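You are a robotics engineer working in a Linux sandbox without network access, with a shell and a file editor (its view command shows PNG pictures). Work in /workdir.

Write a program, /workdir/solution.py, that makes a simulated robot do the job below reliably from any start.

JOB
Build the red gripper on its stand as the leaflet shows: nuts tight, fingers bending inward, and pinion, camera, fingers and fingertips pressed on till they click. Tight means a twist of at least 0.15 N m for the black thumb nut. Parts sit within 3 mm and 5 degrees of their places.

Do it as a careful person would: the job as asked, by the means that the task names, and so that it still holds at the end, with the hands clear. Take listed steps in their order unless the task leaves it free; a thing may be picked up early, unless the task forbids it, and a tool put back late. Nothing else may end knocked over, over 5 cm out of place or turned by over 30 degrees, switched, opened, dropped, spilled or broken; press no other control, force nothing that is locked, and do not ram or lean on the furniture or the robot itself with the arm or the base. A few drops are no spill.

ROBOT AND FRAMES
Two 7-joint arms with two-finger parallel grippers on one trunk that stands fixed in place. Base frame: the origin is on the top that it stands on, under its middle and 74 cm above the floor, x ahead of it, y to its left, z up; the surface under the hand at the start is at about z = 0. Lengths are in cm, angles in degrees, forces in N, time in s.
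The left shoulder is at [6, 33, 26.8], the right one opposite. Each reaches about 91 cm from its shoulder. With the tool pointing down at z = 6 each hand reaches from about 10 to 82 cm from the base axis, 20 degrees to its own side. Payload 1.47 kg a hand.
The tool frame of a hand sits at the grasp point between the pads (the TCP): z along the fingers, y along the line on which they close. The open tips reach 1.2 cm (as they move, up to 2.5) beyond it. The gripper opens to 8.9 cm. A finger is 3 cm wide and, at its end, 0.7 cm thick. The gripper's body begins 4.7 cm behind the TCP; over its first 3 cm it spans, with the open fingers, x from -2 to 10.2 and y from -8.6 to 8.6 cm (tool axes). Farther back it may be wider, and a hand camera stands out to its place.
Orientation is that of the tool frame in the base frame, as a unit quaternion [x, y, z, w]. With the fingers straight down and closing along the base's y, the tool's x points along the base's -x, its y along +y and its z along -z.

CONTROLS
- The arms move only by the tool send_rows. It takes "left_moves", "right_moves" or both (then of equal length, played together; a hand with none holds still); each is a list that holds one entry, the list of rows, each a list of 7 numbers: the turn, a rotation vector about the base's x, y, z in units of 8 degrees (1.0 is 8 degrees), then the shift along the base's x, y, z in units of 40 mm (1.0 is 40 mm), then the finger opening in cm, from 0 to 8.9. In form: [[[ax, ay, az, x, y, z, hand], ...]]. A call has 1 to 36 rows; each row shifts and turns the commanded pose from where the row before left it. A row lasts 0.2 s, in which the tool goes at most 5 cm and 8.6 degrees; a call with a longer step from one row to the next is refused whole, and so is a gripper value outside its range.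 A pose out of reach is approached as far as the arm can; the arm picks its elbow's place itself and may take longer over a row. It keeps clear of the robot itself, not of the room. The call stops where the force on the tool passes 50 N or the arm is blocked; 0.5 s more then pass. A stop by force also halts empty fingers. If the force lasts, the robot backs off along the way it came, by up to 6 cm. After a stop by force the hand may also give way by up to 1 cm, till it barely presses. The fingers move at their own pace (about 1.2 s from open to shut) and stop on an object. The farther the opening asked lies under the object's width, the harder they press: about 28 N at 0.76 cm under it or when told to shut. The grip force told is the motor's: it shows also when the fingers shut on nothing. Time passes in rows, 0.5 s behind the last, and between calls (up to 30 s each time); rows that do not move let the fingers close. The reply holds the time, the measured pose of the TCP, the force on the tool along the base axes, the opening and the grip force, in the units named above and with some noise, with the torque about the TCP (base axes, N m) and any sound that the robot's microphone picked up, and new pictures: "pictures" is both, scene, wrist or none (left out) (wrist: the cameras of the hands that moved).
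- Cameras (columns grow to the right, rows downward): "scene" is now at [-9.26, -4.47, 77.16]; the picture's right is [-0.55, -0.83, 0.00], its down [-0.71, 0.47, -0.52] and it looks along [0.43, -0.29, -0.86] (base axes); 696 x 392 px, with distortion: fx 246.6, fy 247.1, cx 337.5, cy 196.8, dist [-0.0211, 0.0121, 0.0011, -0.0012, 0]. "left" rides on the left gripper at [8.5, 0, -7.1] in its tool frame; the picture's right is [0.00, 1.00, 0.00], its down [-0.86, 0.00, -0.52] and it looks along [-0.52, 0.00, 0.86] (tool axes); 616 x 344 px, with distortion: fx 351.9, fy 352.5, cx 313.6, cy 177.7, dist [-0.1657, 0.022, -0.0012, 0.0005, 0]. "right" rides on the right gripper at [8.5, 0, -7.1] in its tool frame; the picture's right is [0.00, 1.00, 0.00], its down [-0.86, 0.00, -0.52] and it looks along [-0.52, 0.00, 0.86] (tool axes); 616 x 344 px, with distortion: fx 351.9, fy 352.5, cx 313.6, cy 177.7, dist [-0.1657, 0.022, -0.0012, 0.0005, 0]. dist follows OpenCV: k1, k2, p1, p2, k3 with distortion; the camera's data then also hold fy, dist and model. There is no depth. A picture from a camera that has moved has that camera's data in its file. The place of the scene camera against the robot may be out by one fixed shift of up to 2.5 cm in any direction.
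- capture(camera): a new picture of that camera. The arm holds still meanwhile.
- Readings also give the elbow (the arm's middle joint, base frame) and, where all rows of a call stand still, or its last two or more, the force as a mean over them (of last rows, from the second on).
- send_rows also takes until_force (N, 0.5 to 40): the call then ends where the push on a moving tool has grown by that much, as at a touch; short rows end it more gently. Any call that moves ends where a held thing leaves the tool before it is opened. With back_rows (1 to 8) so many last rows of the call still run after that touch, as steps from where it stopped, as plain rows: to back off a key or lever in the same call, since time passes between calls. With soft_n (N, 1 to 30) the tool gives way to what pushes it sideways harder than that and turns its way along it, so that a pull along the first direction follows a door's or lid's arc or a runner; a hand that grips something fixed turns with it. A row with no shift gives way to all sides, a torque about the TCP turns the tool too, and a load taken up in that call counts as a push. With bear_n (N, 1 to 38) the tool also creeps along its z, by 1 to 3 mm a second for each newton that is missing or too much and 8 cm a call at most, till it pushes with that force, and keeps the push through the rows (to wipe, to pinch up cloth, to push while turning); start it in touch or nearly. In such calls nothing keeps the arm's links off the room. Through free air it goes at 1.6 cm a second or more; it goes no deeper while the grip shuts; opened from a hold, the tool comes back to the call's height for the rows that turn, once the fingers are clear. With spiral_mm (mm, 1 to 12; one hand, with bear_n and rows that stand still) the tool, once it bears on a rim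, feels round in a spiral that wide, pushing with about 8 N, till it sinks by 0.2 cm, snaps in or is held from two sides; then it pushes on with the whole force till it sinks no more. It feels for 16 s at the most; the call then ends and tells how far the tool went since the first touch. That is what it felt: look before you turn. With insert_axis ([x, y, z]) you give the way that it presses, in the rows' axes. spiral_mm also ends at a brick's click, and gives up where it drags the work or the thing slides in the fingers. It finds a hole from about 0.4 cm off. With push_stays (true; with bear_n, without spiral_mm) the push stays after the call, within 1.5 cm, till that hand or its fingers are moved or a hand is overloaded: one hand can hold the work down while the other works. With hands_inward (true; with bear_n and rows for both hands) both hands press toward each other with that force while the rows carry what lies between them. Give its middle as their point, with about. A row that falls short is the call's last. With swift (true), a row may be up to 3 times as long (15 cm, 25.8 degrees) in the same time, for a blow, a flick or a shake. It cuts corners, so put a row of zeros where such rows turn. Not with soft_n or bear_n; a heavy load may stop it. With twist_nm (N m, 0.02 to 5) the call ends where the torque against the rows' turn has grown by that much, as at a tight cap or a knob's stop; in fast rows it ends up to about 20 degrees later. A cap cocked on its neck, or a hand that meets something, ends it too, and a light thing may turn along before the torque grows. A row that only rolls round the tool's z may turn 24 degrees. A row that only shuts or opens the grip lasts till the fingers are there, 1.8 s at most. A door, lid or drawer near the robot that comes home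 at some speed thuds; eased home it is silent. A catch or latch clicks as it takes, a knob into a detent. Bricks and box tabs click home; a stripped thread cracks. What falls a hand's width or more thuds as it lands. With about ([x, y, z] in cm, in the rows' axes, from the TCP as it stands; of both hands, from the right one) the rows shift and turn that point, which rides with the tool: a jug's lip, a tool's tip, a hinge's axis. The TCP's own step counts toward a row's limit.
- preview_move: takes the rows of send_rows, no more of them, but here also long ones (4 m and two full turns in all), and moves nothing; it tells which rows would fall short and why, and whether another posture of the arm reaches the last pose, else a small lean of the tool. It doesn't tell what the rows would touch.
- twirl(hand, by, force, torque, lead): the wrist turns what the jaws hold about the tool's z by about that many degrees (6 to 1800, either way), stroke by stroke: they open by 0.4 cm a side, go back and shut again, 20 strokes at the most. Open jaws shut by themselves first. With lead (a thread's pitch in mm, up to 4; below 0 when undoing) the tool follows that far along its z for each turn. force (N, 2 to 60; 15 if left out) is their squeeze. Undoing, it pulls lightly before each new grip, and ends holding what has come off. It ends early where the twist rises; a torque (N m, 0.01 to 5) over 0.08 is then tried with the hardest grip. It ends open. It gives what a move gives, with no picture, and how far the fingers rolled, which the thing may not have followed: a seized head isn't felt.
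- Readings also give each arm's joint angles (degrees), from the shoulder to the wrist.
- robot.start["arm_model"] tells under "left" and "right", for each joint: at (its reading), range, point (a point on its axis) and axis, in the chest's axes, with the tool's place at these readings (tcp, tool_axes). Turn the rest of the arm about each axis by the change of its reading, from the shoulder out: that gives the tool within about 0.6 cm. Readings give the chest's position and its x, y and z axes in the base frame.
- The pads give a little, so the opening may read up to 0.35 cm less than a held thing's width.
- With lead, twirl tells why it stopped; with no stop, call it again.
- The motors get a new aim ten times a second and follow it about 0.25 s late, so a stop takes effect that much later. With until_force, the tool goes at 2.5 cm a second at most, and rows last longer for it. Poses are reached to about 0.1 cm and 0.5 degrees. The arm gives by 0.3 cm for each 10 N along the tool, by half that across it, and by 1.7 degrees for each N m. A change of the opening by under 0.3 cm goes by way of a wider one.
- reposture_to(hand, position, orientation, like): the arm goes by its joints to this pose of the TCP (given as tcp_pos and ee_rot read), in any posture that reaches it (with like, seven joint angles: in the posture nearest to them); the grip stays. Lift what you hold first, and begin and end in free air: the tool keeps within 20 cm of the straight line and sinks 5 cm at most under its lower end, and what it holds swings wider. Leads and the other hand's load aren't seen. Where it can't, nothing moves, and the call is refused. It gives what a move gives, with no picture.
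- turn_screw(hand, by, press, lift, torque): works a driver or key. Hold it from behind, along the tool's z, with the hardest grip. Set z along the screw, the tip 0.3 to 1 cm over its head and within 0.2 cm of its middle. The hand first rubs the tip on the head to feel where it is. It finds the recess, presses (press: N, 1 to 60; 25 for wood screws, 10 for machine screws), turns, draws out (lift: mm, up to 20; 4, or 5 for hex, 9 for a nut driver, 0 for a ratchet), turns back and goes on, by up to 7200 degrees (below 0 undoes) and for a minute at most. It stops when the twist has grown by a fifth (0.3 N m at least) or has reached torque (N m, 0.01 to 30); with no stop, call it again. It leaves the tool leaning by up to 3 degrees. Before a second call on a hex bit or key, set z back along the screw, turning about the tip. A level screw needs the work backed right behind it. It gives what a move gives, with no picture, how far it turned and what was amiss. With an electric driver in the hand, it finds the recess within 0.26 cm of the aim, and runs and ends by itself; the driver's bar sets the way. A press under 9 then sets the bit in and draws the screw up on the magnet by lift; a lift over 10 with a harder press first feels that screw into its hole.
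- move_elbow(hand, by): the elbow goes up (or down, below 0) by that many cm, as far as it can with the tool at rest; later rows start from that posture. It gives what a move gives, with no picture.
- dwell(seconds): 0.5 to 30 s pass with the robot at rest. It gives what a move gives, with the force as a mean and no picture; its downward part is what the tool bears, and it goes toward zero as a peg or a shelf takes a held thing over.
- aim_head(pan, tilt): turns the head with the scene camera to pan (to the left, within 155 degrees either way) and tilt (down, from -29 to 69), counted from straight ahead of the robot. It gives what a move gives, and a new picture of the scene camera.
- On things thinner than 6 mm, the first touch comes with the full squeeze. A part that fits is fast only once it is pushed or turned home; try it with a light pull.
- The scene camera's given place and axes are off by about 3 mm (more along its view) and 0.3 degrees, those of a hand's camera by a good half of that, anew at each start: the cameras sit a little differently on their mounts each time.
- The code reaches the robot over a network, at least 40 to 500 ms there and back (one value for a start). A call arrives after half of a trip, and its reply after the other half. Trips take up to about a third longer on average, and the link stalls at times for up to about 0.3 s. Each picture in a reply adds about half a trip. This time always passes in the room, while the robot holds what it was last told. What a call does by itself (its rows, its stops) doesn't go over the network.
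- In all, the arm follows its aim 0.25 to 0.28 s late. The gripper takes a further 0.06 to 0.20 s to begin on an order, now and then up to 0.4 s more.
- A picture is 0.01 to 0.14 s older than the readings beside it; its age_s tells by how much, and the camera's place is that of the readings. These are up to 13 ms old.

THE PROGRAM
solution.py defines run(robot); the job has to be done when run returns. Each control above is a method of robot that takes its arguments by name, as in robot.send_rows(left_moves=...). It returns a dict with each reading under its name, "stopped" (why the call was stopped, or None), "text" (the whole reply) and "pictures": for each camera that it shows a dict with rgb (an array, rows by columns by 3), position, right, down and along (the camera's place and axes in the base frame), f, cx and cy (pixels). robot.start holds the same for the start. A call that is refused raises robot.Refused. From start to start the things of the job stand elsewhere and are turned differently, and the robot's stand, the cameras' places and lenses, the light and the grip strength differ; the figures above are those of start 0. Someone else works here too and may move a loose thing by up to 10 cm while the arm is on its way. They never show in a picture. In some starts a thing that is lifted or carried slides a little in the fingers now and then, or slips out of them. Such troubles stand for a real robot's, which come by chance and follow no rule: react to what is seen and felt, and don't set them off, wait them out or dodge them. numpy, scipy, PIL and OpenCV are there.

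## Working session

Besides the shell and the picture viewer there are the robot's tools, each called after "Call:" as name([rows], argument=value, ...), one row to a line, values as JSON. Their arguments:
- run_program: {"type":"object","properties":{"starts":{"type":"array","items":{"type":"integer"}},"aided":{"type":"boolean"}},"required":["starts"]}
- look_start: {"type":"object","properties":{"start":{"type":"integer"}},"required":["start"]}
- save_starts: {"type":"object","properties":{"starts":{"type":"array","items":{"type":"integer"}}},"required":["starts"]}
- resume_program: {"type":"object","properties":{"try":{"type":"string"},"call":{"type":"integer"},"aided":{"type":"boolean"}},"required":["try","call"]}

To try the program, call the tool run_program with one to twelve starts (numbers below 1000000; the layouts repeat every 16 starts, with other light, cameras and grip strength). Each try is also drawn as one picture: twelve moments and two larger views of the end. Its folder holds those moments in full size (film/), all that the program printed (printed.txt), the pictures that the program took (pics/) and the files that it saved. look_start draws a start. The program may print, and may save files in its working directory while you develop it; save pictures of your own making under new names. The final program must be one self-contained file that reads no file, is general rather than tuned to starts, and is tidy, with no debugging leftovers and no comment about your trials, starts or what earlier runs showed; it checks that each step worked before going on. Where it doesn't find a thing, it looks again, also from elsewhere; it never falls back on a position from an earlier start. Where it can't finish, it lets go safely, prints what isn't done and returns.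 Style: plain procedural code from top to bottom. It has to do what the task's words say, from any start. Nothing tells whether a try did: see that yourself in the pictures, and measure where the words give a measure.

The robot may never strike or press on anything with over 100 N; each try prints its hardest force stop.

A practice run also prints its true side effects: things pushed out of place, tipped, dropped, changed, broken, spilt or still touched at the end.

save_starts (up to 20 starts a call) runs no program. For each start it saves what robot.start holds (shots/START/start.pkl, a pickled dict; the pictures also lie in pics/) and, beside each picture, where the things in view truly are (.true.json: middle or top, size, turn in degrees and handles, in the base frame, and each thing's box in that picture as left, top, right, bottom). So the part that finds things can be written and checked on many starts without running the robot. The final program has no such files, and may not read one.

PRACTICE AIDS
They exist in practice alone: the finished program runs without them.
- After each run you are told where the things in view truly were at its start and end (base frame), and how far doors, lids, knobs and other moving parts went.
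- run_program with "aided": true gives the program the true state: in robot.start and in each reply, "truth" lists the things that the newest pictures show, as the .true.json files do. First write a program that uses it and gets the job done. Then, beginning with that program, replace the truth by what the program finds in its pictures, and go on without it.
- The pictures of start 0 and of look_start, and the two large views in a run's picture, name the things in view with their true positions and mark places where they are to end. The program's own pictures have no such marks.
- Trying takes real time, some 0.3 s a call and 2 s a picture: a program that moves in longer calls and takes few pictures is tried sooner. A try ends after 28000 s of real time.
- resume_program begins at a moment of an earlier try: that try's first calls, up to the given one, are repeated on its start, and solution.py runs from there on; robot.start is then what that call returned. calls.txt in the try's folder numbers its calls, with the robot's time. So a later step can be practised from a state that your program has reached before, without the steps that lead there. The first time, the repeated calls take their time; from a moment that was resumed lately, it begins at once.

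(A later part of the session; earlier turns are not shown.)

```bash
cd /workdir && cat src/55_find.py
```

```text
# ---------------------------------------------------------------- telling things from the bench

SCALE = 8

def shadow_of(solid, eye):
    """The outline on the bench that a solid covers as seen from the eye."""
    corners = solid.reshape(-1, 3)
    return eye[:2] + (corners[:, :2] - eye[:2]) * (eye[2] / np.maximum(eye[2] - corners[:, 2:], 0.3))


def paint(mask, low, scale, outlines):
    for outline in outlines:
        cv2.fillConvexPoly(mask, cv2.convexHull(np.int32((outline - low) * scale * 8)), 1, shift=3)
    return mask


def grown(mask, size):
    return cv2.dilate(np.uint8(mask), cv2.getStructuringElement(cv2.MORPH_ELLIPSE, (2 * size + 1, 2 * size + 1))) > 0


def smoothed(values, weight, size):
    """The local weighted mean, which falls back on the overall mean where there is little weight."""
    shrink = lambda a: cv2.GaussianBlur(cv2.resize(a, None, fx=0.25, fy=0.25, interpolation=cv2.INTER_AREA), (0, 0), size / 4)
    weight = np.float32(weight)
    total, mean = values * weight[..., None], np.average(values, axis=(0, 1), weights=weight + 1e-9)
    wide = (cv2.blur(shrink(total), (25, 25)) + 1e-3 * mean) / (cv2.blur(shrink(weight), (25, 25)) + 1e-3)[..., None]
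    return cv2.resize((shrink(total) + 0.03 * wide) / (shrink(weight) + 0.03)[..., None], values.shape[1::-1])


def open_bench(w, view, points):
    """Which of these points on the bench the view shows well enough, with nothing of the robot or the room before them."""
    eye, local = view["pose"][:3, 3], carry(inverse(view["pose"]), points)
    seen = (local[:, 2] > 0.5 * norm(local)) & on_bench(w, points, 1.2)
    for planes, pose in view["blockers"]:
        back = inverse(pose)
        seen[seen] = ~hidden(planes, carry(back, local[seen]), back[:3, 3], 0.22)
    seen[seen] = ~hidden([thing["planes"] for thing in w.fixed if thing["low"][2] < 40], points[seen], eye, 0.35)
    rays = (points - eye) / norm(points - eye)[:, None]
    for ball in view.get("arms", ()):
        seen &= (norm(np.cross(ball[:3] - eye, rays)) > ball[3]) | (rays @ (ball[:3] - eye) < 0)
    return seen


def morph(mask, how, size):
    return cv2.morphologyEx(np.uint8(mask), how, np.ones((size, size), np.uint8)) > 0


def tints_of(light, blue, green):
    """The colours that these shades have, when given against the bench's own."""
    grey = (blue > -0.5) & (blue < 0.2) & (np.abs(green + 0.03) < 0.18)
    return {"red": (blue < -0.55) & (green < 0.2 * blue), "green": (green > 0.14) & (blue > -1.5 * green),
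            "yellow": (blue < -0.55) & (green > -0.08 * blue) & (green < -0.6 * blue),
            "purple": (green < -0.15) & (blue > -0.1), "grey": grey, "dark": grey & (light < -0.2),
            "black": grey & (light < -0.6), "steel": grey & (light > -0.55)}


def lay_flat(w, view, scale=SCALE, spread=1.25):
    """The view as a map of the bench: each spot's shades against the bench's own, what stands out and what is seen."""
    eye, (height, width) = view["pose"][:3, 3], view["rgb"].shape[:2]
    radius = max(spread * eye[2], 28)
    rim = on_level(view, [(u * width, v * height) for u in (0, 0.5, 1) for v in (0, 0.5, 1)], 0)[:, :2]
    low, high = np.maximum(rim.min(0), eye[:2] - radius), np.minimum(rim.max(0), eye[:2] + radius)
    x, y = np.meshgrid(*[np.arange(a, max(b, a + 8), 1 / scale) for a, b in zip(low, high)])
    points = np.dstack([x, y, 0 * x])
    spots, coarse = project(view, points), points[::3, ::3]
    seen = open_bench(w, view, coarse.reshape(-1, 3)).reshape(coarse.shape[:2]).repeat(3, 0).repeat(3, 1)[:len(x), :x.shape[1]]
    seen &= in_picture(view, spots, 1) & (norm(points[..., :2] - eye[:2]) < radius)
    built = [thing for thing in w.things if thing.get("built")]
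    drift = stand_drift(w, view) if built else np.eye(4)
    covers = [outline for thing in built for outline in outlines_of(thing["kind"], drift @ thing["pose"], eye)]
    seen &= ~grown(paint(np.zeros(seen.shape, np.uint8), low, scale, covers), int(0.25 * scale))

    view["light"] = shades(view["rgb"], 0.45)[..., 0].copy()
    shade = sample(shades(view["rgb"], 0.8), spots)
    plain = seen & (np.abs(shade - w.bench_shade[view.get("hand")]) < [0.55, 0.09, 0.045]).all(-1)
    for size, limits in ((4, [0.25, 0.09, 0.045]), (1.5, [0.16, 0.07, 0.04]), (1, 9)):
        ground = smoothed(shade, ~grown(~plain, 1), size * scale)
        plain = seen & (np.abs(shade - ground) < limits).all(-1)
    shade -= ground
    light, blue, green = sample(view["light"], spots) - ground[..., 0], shade[..., 1], shade[..., 2]
    hue = np.hypot(blue / np.where(blue > 0, 0.2, 0.115), green / 0.1)
    hue *= hue > 0.3 * cv2.dilate(hue, np.ones((5, 5), np.uint8))
    odd = seen & (np.hypot(light / np.where(light > 0, 0.22, 0.5), hue) > 1)

    across = carry(inverse(w.bench), points)[..., 1]
    pale = odd & (blue < -0.65) & (green > 0.1) & (light > -0.2)
    band = np.abs(across - w.stripe) < 2
    stripe = np.median(shade[band & pale], axis=0) if (band & pale).sum() > 12 * scale ** 2 else np.array([0.1, -1.1, 0.3])
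    share = np.clip(shade @ stripe / (stripe @ stripe), 0, 1.12)
    painted = band & odd & (np.abs(shade - share[..., None] * stripe) < [0.27, 0.12, 0.08]).all(-1)
    painted &= grown(painted & (share > 0.6), 2)
    odd &= ~painted
    odd &= ~morph(grown(painted, 1), cv2.MORPH_OPEN, 7) | morph(odd, cv2.MORPH_OPEN, 3)
    odd = morph(morph(odd, cv2.MORPH_CLOSE, 3), cv2.MORPH_OPEN, 3)
    return dict(view=view, low=low, scale=scale, points=points, seen=seen, bare=seen & ~odd & ~painted, odd=odd,
                painted=painted & ~odd, tints=tints_of(light, blue, green), pale=across[pale],
                blockers=[(SHAPES[thing["kind"]]["planes"], drift @ thing["pose"]) for thing in built])


def stand_drift(w, view):
    """The small shift between the stand's known place and where this view shows it."""
    if clear_sight(w, view, carry(w.stand["pose"], STAND["solids"][0][1])).sum() < 2:
        return np.eye(4)
    pose, support = fit_standing([view], STAND, w.stand["pose"], built_blockers(w, w.stand), (0.2, 0.2, 0.2), (4, 2, 1.5))
    return pose @ inverse(w.stand["pose"]) if support > 0.4 else np.eye(4)


def on_map(flat, layer, points):
    spots = (points[..., :2] - flat["low"]) * flat["scale"]
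    inside = ((spots >= 0) & (spots < flat["seen"].shape[::-1])).all(-1)
    return inside & (sample(np.uint8(layer) * 255, spots) > 127)


def learn_bench(w, views):
    """The bench's colour in each hand's camera, and where its painted line runs, so that neither is taken for a thing."""
    for hand in OTHER:
        pictures = [view["rgb"] for view in views if view["hand"] == hand] + [w.robot.start["pictures"][hand]["rgb"]]
        shade = np.vstack([shades(rgb, 1.5)[::4, ::4].reshape(-1, 3) for rgb in pictures])
        w.bench_shade[hand] = np.median(shade[shade[:, 1] >= np.percentile(shade[:, 1], 75)], axis=0)
    across = np.concatenate([lay_flat(w, view, 3)["pale"] for view in views])
    counts, edges = np.histogram(across, np.arange(w.bounds[0, 1], w.bounds[1, 1], 0.25))
    w.stripe = edges[np.convolve(counts, np.ones(7), "same").argmax()] + 0.125


def covered_map(w, layers):
    """A map in the bench's frame: 1 where something covers the bench, -1 where a picture shows it bare, else 0."""
    x, y = np.meshgrid(np.arange(-170, 170, 0.5), np.arange(w.bounds[0, 1], w.bounds[1, 1] + 12, 0.5))
    points, covered = carry(w.bench, np.dstack([x, y, 0 * x])), np.zeros(x.shape, np.float32)
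    for flats in layers:
        covered[np.any([on_map(flat, flat["odd"], points) for flat in flats], axis=0)] = 1
        covered[np.any([on_map(flat, flat["bare"] | flat["painted"], points) for flat in flats], axis=0)] = -1
    return points, covered


def covered_rectangles(w, points, covered, length, depth, yaws, count):
    """The poses of the rectangles of this size that fit the covered patches best, with the share that is covered."""
    grid = np.dstack([*np.mgrid[-26:26.1:0.5, -26:26.1:0.5][::-1], np.zeros((105, 105))])
    scores = []
    for yaw in yaws:
        outside = (np.abs(carry(frame(yaw=-yaw), grid)[..., :2]) - [length / 2, depth / 2]).max(-1)
        total = lambda layer, mask: cv2.filter2D(np.float32(layer), -1, np.float32(mask), borderType=cv2.BORDER_CONSTANT)
        scores.append((total(np.minimum(covered, 3 * covered), outside < 0)
                       + total(covered < 0, (outside > 0) & (outside < 2))) / (outside < 0).sum())
    score, turn = np.max(scores, axis=0), np.argmax(scores, axis=0)
    for _ in range(count):
        best = np.unravel_index(score.argmax(), score.shape)
        yield frame(*points[best], yaw_of(w.bench) + yaws[turn[best]]), score[best]
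        score[norm(points - points[best]) < 0.8 * length] = -9


def find_leaflets(w, views):
    flats = [lay_flat(w, view, 4, 1.6) for view in views]
    points, covered = covered_map(w, [[lay_flat(w, view, 2, 2.2) for view in w.overviews], flats])
    for pose, share in covered_rectangles(w, points, covered, 42.6, 18.6, np.arange(-30, 31, 1.5), 3):
        if share > 0.5:
            pose = fit_standing(views, LEAFLET, pose @ frame(y=-9.3), spread=(1, 1, 2), reaches=(9, 6, 4))[0]
            w.fixed.append(obstacle(LEAFLET["solids"][0], pose))


def find_stand(w, views):
    """The pose of the gripper's stand, or None."""
    points, covered = covered_map(w, [[lay_flat(w, view, 4, 1.4) for view in views]])
    best, most = None, 0.55
    for pose, share in covered_rectangles(w, points, covered, 17.2, 11.3, np.arange(-90, 90, 3.0), 4):
        corners = carry(pose, STAND["solids"][0][1])
        nearest = sorted(views, key=lambda view: (-clear_sight(w, view, corners).sum(), norm(view["pose"][:3, 3] - pose[:3, 3])))
        for view, turn in [(view, turn) for view in nearest[:2] for turn in (0, 180)]:
            found, support = fit_standing([view], STAND, pose @ frame(yaw=turn), reaches=(8, 6, 4, 3, 2, 1.5))
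            if share > 0.3 and support > most:
                best, most = found, support
    return best


def resting_poses(kind):
    """The ways in which a part can lie on the bench, upright first."""
    corners, poses = SHAPES[kind]["corners"], [np.eye(4)]
    middle = corners.mean(0) * [1, 1, 0] + [0, 0, SHAPES[kind]["points"][:, 2].mean()]
    for plane in faces(corners):
        down, base = plane[:3], corners[np.abs(corners @ plane[:3] + plane[3]) < 0.02]
        pose = np.eye(4)
        pose[:3, :3] = Rotation.align_vectors([[0, 0, -1]], [down])[0].as_matrix()
        pose[2, 3] = -plane[3]
        outline = cv2.convexHull(np.float32(carry(pose, base)[:, :2]))
        steady = cv2.pointPolygonTest(outline, tuple(map(float, carry(pose, middle)[:2])), True) > (-0.1 if kind in ROUND else 0.1)
        alike = [-known[2, :3] for known in poses]
        if kind in TWO_WAY:
            alike += [known * [-1, -1, 1] for known in alike]
        if kind in REVERSIBLE:
            alike += [-known for known in alike]
        if steady and all(abs(down[2] - known[2]) > 0.08 if kind in ROUND else down @ known < 0.97 for known in alike):
            poses.append(pose)
    return poses


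RESTS = {kind: resting_poses(kind) for kind in TINTS}


def outlines_of(kind, pose, eye):
    return [shadow_of(carry(pose, solid), eye) for solid in SHAPES[kind]["solids"]]


def middle_of(kind, pose):
    corners = SHAPES[kind]["corners"]
    return carry(pose, (corners.min(0) + corners.max(0)) / 2)


def sure_outlines(kind, pose, eye):
    """The outlines that are sure to stand out; a sleeve's sides mirror the bench."""
    if kind == "sleeve" and abs(pose[2, 2]) > 0.99:
        return [shadow_of(max(carry(pose, SHAPES[kind]["solids"][0]), key=lambda end: end[0, 2]), eye)]
    return outlines_of(kind, pose, eye)


def likeness(patch, kind, pose):
    """How well the part's outline at this pose agrees with the patch of the map."""
    sure, whole = (paint(np.zeros(patch["blob"].shape, np.uint8), patch["low"], SCALE, outlines(kind, pose, patch["eye"])) > 0
                   for outlines in (sure_outlines, outlines_of))
    shown = sure & ~patch["unseen"]
    if shown.sum() < max(0.4 * sure.sum(), 10):
        return 0.0
    spill = (patch["blob"] & grown(whole, 7) & ~grown(whole, 2)).sum()
    return patch[kind][shown].sum() / (shown.sum() + 1.5 * spill) * (shown.sum() / sure.sum()) ** 0.5


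def placings(patch, kind, rest):
    """The few poses of a part, resting in this way, that cover the patch best."""
    upright = rest[2, 2] > 0.99
    yaws = [0] if kind in ROUND and abs(rest[2, 2]) > 0.99 else range(0, 180 if upright and kind in TWO_WAY else 360, 10)
    spot, found = np.argwhere(patch["blob"]).mean(0)[::-1] / SCALE + patch["low"], []
    for yaw in yaws:
        pose = frame(yaw=yaw) @ rest
        middle = middle_of(kind, pose)
        shrink = 1 - middle[2] / patch["eye"][2]
        pose = frame(*(patch["eye"][:2] + (spot - patch["eye"][:2]) * shrink - middle[:2])) @ pose
        outlines = sure_outlines(kind, pose, patch["eye"])
        shrink = 1 - (2 * middle[2] if kind == "sleeve" else middle[2]) / patch["eye"][2]
        low, high = np.vstack(outlines).min(0) - 0.8, np.vstack(outlines).max(0) + 0.8
        size = np.int32((high - low) * SCALE)[::-1]
        if (size > patch["blob"].shape).any():
            return []
        mask = paint(np.zeros(size, np.uint8), low, SCALE, outlines)
        score = (cv2.matchTemplate(patch[kind], np.float32(mask), cv2.TM_CCORR)
                 - 0.5 * cv2.matchTemplate(np.float32(patch["blob"]), np.float32(grown(mask, 5) & ~grown(mask, 1)), cv2.TM_CCORR)) / mask.sum()
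        best, at = cv2.minMaxLoc(score)[1::2]
        found.append((best, frame(*((patch["low"] + np.array(at) / SCALE - low) * shrink)) @ pose))
    peaks = []
    for (before, _), (score, pose), (after, _) in zip(found[-1:] + found, found, found[1:] + found[:1]):
        if score >= max(before, after):
            middle = middle_of(kind, pose)[:2]
            peaks.append((score, frame(*middle, 0, 5 * (after - before) / (2 * score - before - after + 1e-6)) @ frame(*-middle) @ pose))
    peaks.sort(key=lambda pair: -pair[0])
    return [pose for score, pose in peaks[:4] if score > max(0.3, peaks[0][0] - 0.15)]


def markings(flat, kind, pose):
    """Above 0 where the picture shows the marks that set this part apart from others of its size, below 0 where not."""
    view, eye = flat["view"], flat["view"]["pose"][:3, 3]
    light = lambda points: sample(view["light"], project(view, carry(pose, points)))
    tinted = lambda tint, points: on_map(flat, flat["tints"][tint], shadow_of(carry(pose, points), eye)).mean()
    if pose[2, 2] < 0.99:
        return 0.0
    steps = [(np.median(light(first)) - np.median(light(second)), low, high) for first, second, low, high in CONTRASTS.get(kind, ())]
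    if kind == "sleeve" and tinted("grey", ring(0.5, 2.19)) < 0.5:
        return -0.6
    if steps:
        return 0.2 * (kind == "camera") - sum(min(0.6, 4 * max(0, low - step, step - high)) for step, low, high in steps)
    if kind == "pinion":
        teeth = np.abs(np.fft.rfft(light(loop(circle(0.96, corners=96), 0.86))))[16:25].max() / 48
        return min(0.25, 3 * teeth - 0.1)
    if kind == "driver":
        fins = np.abs(np.fft.rfft(light(np.linspace([0, -1.6, 3.16], [0, 1.6, 3.16], 48))))[7:10].max() / 24
        sides = max(tinted("green", np.linspace([x, -1.4, 1.2], [x, 1.4, 1.2], 9)) for x in (-0.58, 0.58))
        return min(0.25, 3 * fins + 0.7 * sides - 0.2) - tinted("green", np.linspace([0, -1.4, 3.16], [0, 1.4, 3.16], 9))
    if kind == "servo":
        return -0.3 * (tinted("dark", loop(rectangle(-1.5, 0, -0.7, 0.7), 3.36)) < 1)
    return 0.0


def name_blob(flat, blob, kinds, tipped):
    """The part that explains this blob best, or None."""
    rows, columns = np.nonzero(blob)
    area, margin = len(rows) / SCALE ** 2, int((2.5 + 0.35 * np.sqrt(len(rows)) / SCALE) * SCALE)
    corner = np.array([columns.min(), rows.min()]) - margin
    cut = lambda layer: np.pad(layer, margin)[rows.min():rows.max() + 2 * margin, columns.min():columns.max() + 2 * margin]
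    patch = dict(blob=cut(blob), unseen=~cut(flat["bare"] | flat["odd"]), low=flat["low"] + corner / SCALE, eye=flat["view"]["pose"][:3, 3])
    sharpness = flat["view"]["focal"][0] / norm(flat["points"][blob].mean(0) - patch["eye"])
    best, scores = None, {}
    for kind in kinds:
        tinted = np.any([flat["tints"][tint] for tint in TINTS[kind]], axis=0)
        size = np.sort(np.ptp(SHAPES[kind]["corners"], axis=0))
        if tinted[blob].mean() < 0.25 or not 0.2 * size[0] * size[1] < area < 7 * size[1] * size[2] + 6:
            continue
        patch[kind] = np.float32(cut(np.where(flat["odd"], np.where(blob & tinted, 1, 0.1), 0)
                                     + flat["bare"] * (-0.3 if kind in ("sleeve", "driver") else -1)))
        for rest in RESTS[kind] if kind in tipped else RESTS[kind][:1]:
            for pose in placings(patch, kind, rest):
                if likeness(patch, kind, pose) < 0.3:
                    continue
                pose, support = fit_standing([flat["view"]], SHAPES[kind], pose, flat["blockers"], reaches=np.maximum([0.3 * sharpness, 0.15 * sharpness, 0, 0], [3, 2, 1.5, 1.5]))
                agreement = likeness(patch, kind, pose)
                marks = markings(flat, kind, pose)
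                score = 0.5 * agreement + support + marks - 0.08 * (rest[2, 2] < 0.99)
                scores[kind] = max(score, scores.get(kind, 0))
                if best is None or score > best["score"]:
                    best = dict(kind=kind, pose=pose, scores=scores, score=score, agreement=agreement, support=support, sharpness=sharpness, marks=marks)
    return best


def cover_of(flat, kind, pose):
    """The spots of the map that a part at this pose covers."""
    outlines = outlines_of(kind, pose, flat["view"]["pose"][:3, 3])
    return paint(np.zeros(flat["odd"].shape, np.uint8), flat["low"], flat["scale"], outlines) > 0


def parts_in(flat, tipped=()):
    """The parts that this map shows."""
    found, left = [], flat["odd"].copy()
    for _ in range(3):
        count, labels = cv2.connectedComponents(np.uint8(grown(left, 2) | flat["painted"] & grown(left, 7)))
        for label in range(1, count):
            blob = (labels == label) & left
            part = name_blob(flat, blob, TINTS, tipped) if blob.sum() > 0.7 * SCALE ** 2 else None
            if part and part["score"] > 0.85 and part["support"] > 0.4:
                left &= ~grown(cover_of(flat, part["kind"], part["pose"]), 4)
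                found.append(part)
            else:
                left &= ~blob
        left = morph(left, cv2.MORPH_OPEN, 5)
    return found


# ---------------------------------------------------------------- keeping track of what is where

GRID = np.dstack([*np.mgrid[-80:110:0.5, -120:120:0.5], np.zeros((380, 480))])


def add_thing(w, thing):
    thing["obstacles"] = [obstacle(solid, thing["pose"]) for solid in SHAPES[thing["kind"]]["solids"]]
    w.things = [other for other in w.things if other is not thing] + [thing]
    return thing


def forget(w, thing):
    w.things = [other for other in w.things if other is not thing]


def among(thing, things):
    return any(thing is other for other in things)


def loose_things(w):
    return [thing for thing in w.things if not thing.get("built")]


def built_things(w):
    return [thing for thing in w.things if thing.get("built")]


def note_clutter(w, flat):
    """Marks on the ground map where the bench is bare (-1) and where something unnamed stands (1)."""
    named = np.any([cover_of(flat, thing["kind"], thing["pose"]) for thing in w.things], axis=0)
    strange = morph(flat["odd"] & ~grown(named, 5), cv2.MORPH_OPEN, 5)
    count, labels = cv2.connectedComponents(np.uint8(on_map(flat, strange, GRID)))
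    for label in range(1, count):
        blob = labels == label
        w.ground[blob & (w.ground == 0) if (w.ground[blob] > 0).any() else blob] = 1
    w.ground[on_map(flat, (flat["bare"] | flat["painted"]) & ~grown(strange, 1) | named, GRID)] = -1
    count, labels, stats = cv2.connectedComponentsWithStats(np.uint8(w.ground > 0))[:3]
    w.clutter = []
    for label in np.flatnonzero(stats[1:, cv2.CC_STAT_AREA] > 2) + 1:
        middle, size, yaw = cv2.minAreaRect(np.float32(GRID[labels == label][:, :2]))
        length, width = np.array(size) / 2 + 0.4
        w.clutter.append(obstacle(box(-length, length, -width, width, 0, min(10, 2.4 * min(length, width))), frame(*middle, 0, yaw)))


def follow(w, flat, thing):
    """The known part as this view shows it, fitted from its known pose."""
    view, kind = flat["view"], thing["kind"]
    sharpness = view["focal"][0] / norm(thing["pose"][:3, 3] - view["pose"][:3, 3])
    blockers = flat["blockers"] + [(SHAPES[other["kind"]]["planes"], other["pose"]) for other in w.things if other is not thing
                                   and not other.get("built") and norm(other["pose"][:3, 3] - thing["pose"][:3, 3]) < 10]
    pose, support = max((fit_standing([view], SHAPES[kind], thing["pose"], blockers, (1, 1, 10), (reach * sharpness, 4, 3, 2, 1.5))
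                         for reach in (0.25, 0.5)), key=lambda pair: pair[1])
    marks = markings(flat, kind, pose)
    if kind in ("sleeve", "servo") or thing["sharpness"] > 11:
        marks = max(marks, 0.3 * marks)
    return dict(kind=kind, pose=pose, support=support, marks=marks, agreement=0.7, score=0.35 + support + marks,
                scores={kind: 0.35 + support + marks}, sharpness=sharpness)


def merit_of(part):
    """How much a sighting counts against others in the same place: more for a big part and for a close view."""
    return part["score"] + 0.025 * min(part["sharpness"], 20) + 0.035 * np.ptp(SHAPES[part["kind"]]["corners"], axis=0).max()


def apart(first, second):
    return norm((middle_of(first["kind"], first["pose"]) - middle_of(second["kind"], second["pose"]))[:2])


def lies_in(first, second):
    """Whether a good share of the first part would be inside the second."""
    points = carry(first["pose"], SHAPES[first["kind"]]["points"]) * [1, 1, 0.3] + [0, 0, 0.2]
    return (depth_in(SHAPES[second["kind"]]["planes"], carry(inverse(second["pose"]), points)) < 0).mean() > 0.2


def enter(w, part, fresh):
    """Adds a sighting to the list of loose things, unless a better one claims its place; fresh are those of the same view."""
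    part["score"] -= 0.1 * sum(thing["kind"] == part["kind"] and apart(thing, part) < 1.5
                               and abs(tilt_of(thing["pose"]) - tilt_of(part["pose"])) < 20 for thing in w.refuted)
    part["merit"] = merit_of(part)
    rivals = [thing for thing in loose_things(w) if apart(thing, part) < 1.4
              or apart(thing, part) < 12 and (lies_in(part, thing) or lies_in(thing, part))]
    stale = lambda thing: part["sharpness"] > 14 and thing["kind"] == part["kind"] and not among(thing, fresh)
    if part["score"] > 0.8 and all(stale(thing) or part["merit"] > thing["merit"] for thing in rivals):
        for thing in rivals:
            forget(w, thing)
        add_thing(w, part)


def notice(w, view):
    """Brings the list of loose things up to date with this view; returns the parts that it shows."""
    flat, found = lay_flat(w, view), []
    for thing in loose_things(w):
        cover, corners = cover_of(flat, thing["kind"], thing["pose"]), carry(thing["pose"], SHAPES[thing["kind"]]["corners"])
        if not cover.any() or clear_sight(w, view, corners).mean() < 0.6:
            continue
        if flat["odd"][cover].mean() < 0.15 and (flat["bare"] | flat["painted"])[cover].mean() > 0.6:
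            forget(w, thing)
            w.hints.append((thing["kind"], thing["pose"][:3, 3]))
        elif norm(thing["pose"][:3, 3] - view["pose"][:3, 3]) < 32:
            part = follow(w, flat, thing)
            thing["merit"] = min(thing["merit"], merit_of(part) + 0.2)
            if part["sharpness"] > 14:
                found.append(part)
    found += parts_in(flat, w.tipped)
    for part in found:
        enter(w, part, found)
    note_clutter(w, flat)
    return [part for part in found if among(part, w.things)]
```

```bash
cd /workdir && cat src/60_grasp.py dev/devtail.py dev/build.py
```

```text
# ---------------------------------------------------------------- choosing a grip and a stance

# The pinches of each part: the axis along which the fingers close, the width, the patch that they touch (the x and y of
# its middle, half its length, its bottom and top) and a cost. Those that cost 5 or more serve only to move a part about.
PINCHES = {
    "driver": [(0, 1.16, 0, 0, 1.68, 1.85, 3.16, 0), (1, 3.36, 0, 0, 0.58, 1.85, 3.16, 2)],
    "servo": [(1, 2.16, 0, 0, 1.98, 1.85, 3.36, 0), (0, 3.96, 0, 0, 1.08, 1.85, 3.36, 2)],
    "sleeve": [(1, 1.38, 0, 0, 0, 0.5, 2.19, 0)],
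    "deck": [(1, 5.0, 0, 0, 1.5, 0.2, 1.56, 0), (1, 7.8, 6.15, 0, 0.45, 0.15, 0.6, 7), (1, 7.8, -6.15, 0, 0.45, 0.15, 0.6, 7)],
    "pinion": [(1, 2.0, 0, 0, 0, 0.28, 0.86, 0)],
    "slider": [(1, 1.18, 0, 0, 0.59, 1.15, 3.02, 0), (0, 1.18, 0, 0, 0.59, 1.15, 3.02, 3),
               (1, 2.9, 0, -0.65, 0.9, 0.15, 0.86, 5), (1, 1.14, 3.5, -1.53, 1.0, 0.15, 0.86, 6)],
    "cover": [(1, 5.0, 0, 0, 1.5, 0.15, 0.79, 0), (1, 7.8, 6.15, 0, 0.45, 0.15, 0.79, 7), (1, 7.8, -6.15, 0, 0.45, 0.15, 0.79, 7)],
    "nut": [(1, 2.0, 0, 0, 0, 0.8, 1.96, 0)],
    "camera": [(1, 2.14, 0, 0, 0, 0.4, 1.32, 0)],
    "finger": [(1, 2.16, 0, 0, 1.08, 0.45, 1.77, 0), (1, 1.36, 1.11, 0, 0.39, 4.55, 5.7, 5), (0, 0.78, 1.11, 0, 0.68, 4.55, 5.7, 5)],
    "fingertip": [(0, 1.48, 0, 0, 1.03, 0.3, 1.98, 0), (1, 2.06, 0, 0, 0.74, 0.3, 1.98, 0)],
}
# The grips that are tried, first the plain ones and then all: leans, shifts along the pads, lifts, and the slack of the fingers.
TIERS = [((0, 15, -15), (0,), (0,), 1.0), ((0, 15, -15, 30, -30, -36, 45, 58), (0, 0.45, -0.45, 0.9, -0.9), (0, 0.7), 0.6)]


def tilt_of(pose):
    return np.degrees(np.arccos(np.clip(pose[2, 2], -1, 1)))


def pad_floor(grip, width):
    """The height of the fingertips' lowest corner."""
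    return carry(grip, [[-1.55, 0, tip_reach(width)], [1.55, 0, tip_reach(width)]])[:, 2].min()


def grips_on(kind, pose, leans, shifts, lifts):
    """Tool poses that grip the part at this pose; those with the same key hold it alike."""
    own, grips = [obstacle(solid, pose) for solid in SHAPES[kind]["solids"]], []
    spinning, lowest = kind in ROUND and abs(pose[2, 2]) > 0.98, min(solid["low"][2] for solid in own)
    for number, (axis, width, x, y, half, bottom, top, cost) in enumerate(PINCHES[kind]):
        closing = np.cross(pose[:3, 2], [0, 0, 1]) if kind in ROUND and not spinning else pose[:3, axis]
        slope = 0 if spinning or abs(closing[2]) < 0.12 else np.degrees(np.arcsin(closing[2]))
        if abs(slope) > 46:
            continue
        patch = carry(pose, [[x + along * axis, y + along * (1 - axis), z]
                             for along in np.linspace(-half, half, 5) for z in np.linspace(bottom, top, 9)])
        level = frame(*patch.mean(0), np.degrees(np.arctan2(-closing[0], closing[1])))
        sloped = level @ nudge(turn=(slope, 0, 0)) @ inverse(level)
        patch, tip, found = carry(inverse(sloped), patch), tip_reach(width), []
        floor = max(0.15, lowest + 0.15, patch[:, 2].min() - 1.0 * (pose[2, 2] < 0.99))
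        for turn, lean, shift, lift in product((0,) if spinning else (0, 180), leans, shifts, lifts):
            grip = level @ frame(yaw=turn) @ DOWN @ nudge(turn=(0, lean, 0)) @ frame(1.8 * np.sin(np.radians(lean)) + shift, 0, -tip)
            grip = raised(grip, floor + lift - pad_floor(grip, width))
            inside = carry(inverse(grip), patch)
            bite = np.minimum(1.5 - np.abs(inside[:, 0]), tip - inside[:, 2]).max()
            if bite > 0.25 and pad_floor(sloped @ grip, width) - (width / 2 + 1.2) * np.sin(np.radians(abs(slope))) > 0.1:
                found.append(dict(pose=sloped @ grip, width=width, point=carry(inverse(pose), patch.mean(0)),
                                  key=(number, 0 if kind in TWO_WAY and tilt_of(pose) < 8 and not x else turn, lean, shift, lift),
                                  cost=cost + abs(lean) / 6 + abs(slope) / 10 + 1.5 * abs(shift) + lift + 0.5 / bite))
        if found:
            free = gaps(placed_balls(np.array([grip["pose"] for grip in found]), hand_balls(width + 0.4)), own) > 0.05
            grips += [grip for grip, clear in zip(found, free) if clear]
    spins = [frame(*pose[:2, 3], 0, yaw) @ frame(*-pose[:2, 3]) for yaw in range(0, 360, 15 if spinning else 360)]
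    return [dict(grip, pose=spin @ grip["pose"]) for grip in grips for spin in spins]


def backed(poses, distance, slant):
    """The tool drawn back from these poses: straight up, or with slant up a little and then along its own axis."""
    up = min(distance, 0.9) if slant else distance
    return raised(poses, up) @ frame(z=up - distance)


def stances(w, hand, grips, skip=None, rise=7.0, slack=1.0, slant=False):
    """The ways in which this arm can come down to these grips, the easiest first."""
    obstacles, found = surroundings(w, skip), []
    grips = [grip for grip in grips if norm(carry(grip["pose"], [0, 0, -28])[:2] - SHOULDERS[hand]) < 74]
    for width in {grip["width"] for grip in grips}:
        chosen, balls = [grip for grip in grips if grip["width"] == width], hand_balls(width + slack)
        poses = np.array([grip["pose"] for grip in chosen])
        room_behind = lambda poses, distance: room_for_hand(w, hand, backed(poses, distance, slant), balls, obstacles)
        room = room_behind(poses, 0)
        for distance in (0.9, 1.8, 3, 5, rise):
            if distance <= rise and (room > 0.08).any():
                room[room > 0.08] = np.minimum(room[room > 0.08], room_behind(poses[room > 0.08], distance))
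        live = np.flatnonzero(room > 0.08)
        if not len(live):
            continue
        rises, lofty = rise + np.array([0, 2, 4, 7, 11]), np.zeros((5, len(poses)))
        lofty[:, live] = np.minimum.accumulate([room_behind(poses[live], distance) > 0.08 for distance in rises])
        lofty[:, live] *= np.minimum([room_behind(poses[live], distance) for distance in rises], 2.0)
        rises = rises[(lofty - 0.03 * rises[:, None]).argmax(0)]
        tops = np.array([backed(pose, distance, slant) for pose, distance in zip(poses, rises)])
        for style, penalty in STYLES:
            if not len(live):
                break
            low, low_spare = postures(w, hand, poses[live], style)
            high, high_spare = postures(w, hand, tops[live], seed=low)
            spare = np.minimum(low_spare, high_spare)
            clear = np.minimum(room_for_arm(w, hand, low, obstacles), room_for_arm(w, hand, high, obstacles))
            good = (spare > 3) & (clear > 0.8)
            for k, index in zip(np.flatnonzero(good), live[good]):
                cost = (chosen[index]["cost"] + penalty + 1 / (room[index] + 0.1) + 12 / spare[k] + 1 / clear[k]
                        + 2 * (2 - lofty[:, index].max()) + max(0, low[k, 0] - 50) / 8)
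                found.append(dict(chosen[index], hand=hand, cost=cost, room=room[index], slack=slack, angles=low[k],
                                  rise=rises[index], slant=slant, top=tops[index], top_angles=high[k]))
            live = live[~good]
    return sorted(found, key=lambda stance: stance["cost"] + effort(w, stance))


def effort(w, stance):
    """The cost of getting to a stance; high where the arm has failed at a posture like it."""
    hand, angles = stance["hand"], stance["top_angles"]
    misses = [np.abs(angles - failed) for other, failed in w.shunned if other == hand]
    failures = sum((miss[:6].max() < 15) + (miss.max() < 25) for miss in misses)
    return np.abs((angles - joints(w, hand)) * [1, 1, 1, 1, 1, 1, 0.4]).max() / 100 + (hand != w.busy) + 4 * failures


def mounting_costs(w, step, tier):
    """For each hand and way of holding the part, how hard it is to put it in."""
    if tier not in step["costs"]:
        leans, shifts, lifts, slack = TIERS[tier]
        centred = step["kind"] == "nut"
        grips = grips_on(step["kind"], goal_of(step), (0,) if centred else leans[:3], (0,) if centred else shifts, lifts)
        grips, costs = [grip for grip in grips if PINCHES[step["kind"]][grip["key"][0]][-1] < 5], {}
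        for hand in OTHER:
            for stance in stances(w, hand, grips, rise=step["depth"] + 3, slack=0.7):
                costs[hand, stance["key"]] = min(stance["cost"], costs.get((hand, stance["key"]), 99))
        step["costs"][tier] = costs
    return step["costs"][tier]


def symmetries(kind):
    spins = [frame(yaw=yaw) for yaw in range(0, 360, 15 if kind in ROUND else 180 if kind in TWO_WAY else 360)]
    flip = frame(z=SHAPES[kind]["corners"][:, 2].max()) @ DOWN
    return spins + [spin @ flip for spin in spins if kind in REVERSIBLE]


def setting(kind, in_hand, width, overhang=0.35):
    """The most upright way to put the held part on the bench: the part's resting pose and the tool's, or None.

    The fingertips may reach below the part by overhang."""
    for rest in sorted(RESTS[kind], key=tilt_of):
        grips = rest @ np.array(symmetries(kind)) @ inverse(in_hand)
        grips = grips[(np.abs(grips[:, 2, 1]) < 0.15) & (grips[:, 2, 2] < 0) & (grips[:, 2, 0] > -0.6) & (grips[:, 2, 0] < 0.88)]
        grip = max(grips, key=lambda grip: min(pad_floor(grip, width), 0.1) - abs(grip[2, 1]), default=None)
        if grip is not None and pad_floor(grip, width) > -overhang:
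            return rest, raised(grip, max(0, 0.1 - pad_floor(grip, width)))
    return None


def plan_pick(w, step, thing, near=None):
    """The best stance in which to take this part, or None. It is direct if the part can be put in as it is then held;
    otherwise the part has to be set down elsewhere first, and more upright if it has tipped over."""
    kind, pose, best, tilts = thing["kind"], thing["pose"], None, {}
    for tier, (leans, shifts, lifts, slack) in enumerate(TIERS):
        grips = [grip for grip in grips_on(kind, pose, leans, shifts, lifts) if near is None
                 or norm(grip["pose"][:3, 3] - near["pose"][:3, 3]) < 2 and norm(turn_between(grip["pose"], near["pose"])) < 12]
        costs = mounting_costs(w, step, tier)
        for stance in [stance for hand in ([near["hand"]] if near else OTHER)
                       for stance in stances(w, hand, grips, thing, slack=slack, slant=True)]:
            key = stance["key"]
            if key not in tilts:
                way = setting(kind, inverse(stance["pose"]) @ pose, stance["width"])
                tilts[key] = tilt_of(way[0]) if way else np.inf
            mounting = costs.get((stance["hand"], key), np.inf) if tilt_of(pose) < 8 else np.inf
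            moving = min(costs.values(), default=20) + 7 + tilts[key] / 4 + 2 * step["moves"]
            stance.update(direct=mounting < moving, tilt=tilts[key], total=stance["cost"] + effort(w, stance) + min(mounting, moving))
            if stance["total"] < (best["total"] if best else np.inf):
                best = stance
        if best and best["direct"] and best["total"] < 10:
            break
    return best


def plan_push(w, thing):
    """The best stance from which the side of the shut fingers can push this part to where it has more room, or None."""
    corners, obstacles, pushes = carry(thing["pose"], SHAPES[thing["kind"]]["corners"]), surroundings(w, thing), []
    middle, tip = middle_of(thing["kind"], thing["pose"]), tip_reach(0)
    for yaw in range(0, 360, 10):
        way = frame(yaw=yaw)[:3, 0]
        room = gaps(np.array([np.c_[corners + gone * way, np.zeros(len(corners))] for gone in range(9)]), obstacles)
        room, spot = room[:room.argmax() + 1], middle + way * (((corners - middle) @ way).min() - 2)
        if room.min() > min(0.3, room[0] - 0.1) and room[-1] > room[0] + 0.8:
            for turn, lean, inset in product((0, 180), (0, 45, -45, 52, -52), (0.55, 0.2)):
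                pose = frame(*spot[:2], 0, yaw + turn) @ DOWN @ nudge(turn=(lean, 0, 0)) @ frame(z=inset - tip)
                pose = raised(pose, 0.17 + 0.7 * abs(pose[2, 1]) - carry(pose, [0, 0, tip])[2])
                pushes.append(dict(pose=pose, width=0, shove=(len(room) - 0.6) * way, cost=-4 * room[-1] - 10 * inset))
    options = [stance for hand in OTHER for stance in stances(w, hand, pushes, thing, slack=0, slant=True)]
    for stance in sorted(options, key=lambda stance: stance["cost"] + effort(w, stance)):
        path = [nudge(share * stance["shove"]) @ pose for share in np.linspace(0, 1, 5) for pose in (stance["pose"], stance["top"])]
        if room_for_hand(w, stance["hand"], path, hand_balls(0), obstacles).min() > 0.08:
            return stance
    return None


def goal_of(step):
    """Where the part belongs; a slider midway between its rail and the pinion."""
    base = step["base"]["pose"]
    aside = carry(inverse(base), step["beside"]["pose"][:3, 3])[1] / 2 if "beside" in step else 0
    return base @ frame(y=aside) @ step["offset"]


def place_of(step):
    """Where the leaflet has the part, counted from the stand alone."""
    return place_of(step["base"]) @ step["offset"] if "base" in step else step["pose"]


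def leaflet_steps(stand):
    """The leaflet's steps: each part, what it goes onto and where, and how far it slides on."""
    def step(kind, base, offset, depth, **more):
        slack = 0.8 if kind == "nut" else 0.55 * depth if kind in CLICKING else 0.35
        return dict(kind=kind, base=base, offset=offset, depth=depth, slack=slack, costs={}, slides=0, moves=0, removals=0, **more)

    servo = step("servo", stand, frame(-1, 0, HOUSING_TOP - 1.4), 1.4)
    deck = step("deck", stand, frame(z=DECK_BOTTOM), STUD_TOP - DECK_BOTTOM)
    pinion = step("pinion", servo, frame(1, 0, DECK_FLOOR - HOUSING_TOP + 1.4), 0.8)
    sliders = [step("slider", deck, frame(yaw=yaw) @ frame(-3.5, 0, DECK_FLOOR - DECK_BOTTOM), 1.0, beside=pinion) for yaw in (0, 180)]
    cover = step("cover", stand, frame(z=COVER_BOTTOM), 2.05)
    fingers = [step("finger", slider, frame(z=COVER_TOP + 0.14 - DECK_FLOOR), 1.14) for slider in sliders]
    return [step("driver", stand, frame(3.6, 0, HOUSING_TOP - 1.4), 1.4), servo,
            *[step("sleeve", stand, frame(x, y, HOUSING_TOP), STUD_TOP - HOUSING_TOP) for x, y in STUDS],
            deck, pinion, *sliders, cover,
            *[step("nut", stand, frame(x, y, COVER_TOP), STUD_TOP - COVER_TOP) for x, y in STUDS],
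            step("camera", cover, frame(z=0.79), 0.64), *fingers,
            *[step("fingertip", finger, frame(1.11, 0, 4.37), 1.33) for finger in fingers]]

import pickle, time, base64, zlib, traceback
np.set_printoptions(precision=3, suppress=True, linewidth=220)
_LOG = open('log.txt', 'w'); _W = [None]; _N = [0]; _PIC = [0]
def _fmt(a):
    if isinstance(a, (float, np.floating)): return f'{a:.3f}'
    if isinstance(a, (list, tuple)): return '(' + ' '.join(map(_fmt, a)) + ')'
    if isinstance(a, np.ndarray) and a.shape == (7,): return str(a.round().astype(int))
    return str(a).replace('\n', ' | ')
def log(*a): print(f"{_W[0].read['time']:.0f} #{_N[0]}", *map(_fmt, a), file=_LOG, flush=True)
def extra(r): return [l for l in r['text'].split('\n') if not l.startswith(('time','left_','right_','chest','head pan'))], {a: b for a, b in r.items() if not a.startswith(('time','left_','right_','chest','head pan','text','pictures'))}
_order = order; _VIEWS = open('views.pkl', 'wb'); _look = look; _CALLS = open('texts.txt', 'w')
def order(w, name, **k):
    _W[0] = w; _N[0] += 1
    try: r = _order(w, name, **k)
    except w.robot.Refused as e:
        log('REFUSED', name, str(e)[:200]); _N[0] -= 1; raise
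    if name != 'capture':
        print(_N[0], name, {a: b for a, b in k.items() if 'moves' not in a and a not in ('position', 'orientation', 'like')}, r['text'].replace('\n', ' | '), file=_CALLS, flush=True)
    if r.get('stopped') and 'until_force' not in k: log('STOP', name, r['stopped'])
    return r
def look(w, hand):
    v = _look(w, hand)
    pickle.dump(dict(n=_N[0], view={a: (cv2.imencode('.png', b)[1] if a == 'rgb' else b) for a, b in v.items() if a != 'tone'}, held=w.held,
                     things=[(t['kind'], t['pose'], t.get('built')) for t in w.things]), _VIEWS); _VIEWS.flush()
    return v
def checkpoint(w, steps, number):
    robot = w.robot; del w.robot; read = w.read; w.read = {a: b for a, b in read.items() if a != 'pictures'}; over = w.overviews; w.overviews = []
    open(f'cp{number}_{_N[0]}.pkl', 'wb').write(zlib.compress(pickle.dumps((w, steps, _N[0], robot.start['pictures'] if False else None))))
    w.robot, w.read, w.overviews = robot, read, over
    log('=== STEP', number, steps[number]['kind'], 'cpu', time.process_time())
    if number >= STOP_AT: raise SystemExit
_run = run
def run(robot):
    try:
        if RESUME:
            w, steps, _N[0], _ = pickle.loads(zlib.decompress(base64.b64decode(RESUME))); w.robot = robot; w.read.update(robot.start); _W[0] = w
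            for s in steps: s['costs'] = {}
            build(w, steps); stand_back(w, steps); report(steps)
        else: _run(robot)
    except SystemExit: pass
    except Exception: log(traceback.format_exc()); print(traceback.format_exc()[-600:])
    log('END')
# build.py dev [stop_at] [checkpoint file] | final
import sys,glob,re,base64
src=''.join(open(f).read().strip('\n')+'\n\n\n' for f in sorted(glob.glob('/workdir/src/*.py'))).rstrip('\n')+'\n'
if sys.argv[1]=='final':
    src=''.join(l for l in src.splitlines(True) if not re.match(r'\s*(log|checkpoint)\(',l))
else:
    src+=open('/workdir/dev/devtail.py').read()+f"STOP_AT={sys.argv[2] if len(sys.argv)>2 else 99}\nRESUME={base64.b64encode(open(sys.argv[3],'rb').read()) if len(sys.argv)>3 else None}\n"
compile(src,'solution.py','exec'); open('/workdir/solution.py','w').write(src)
```

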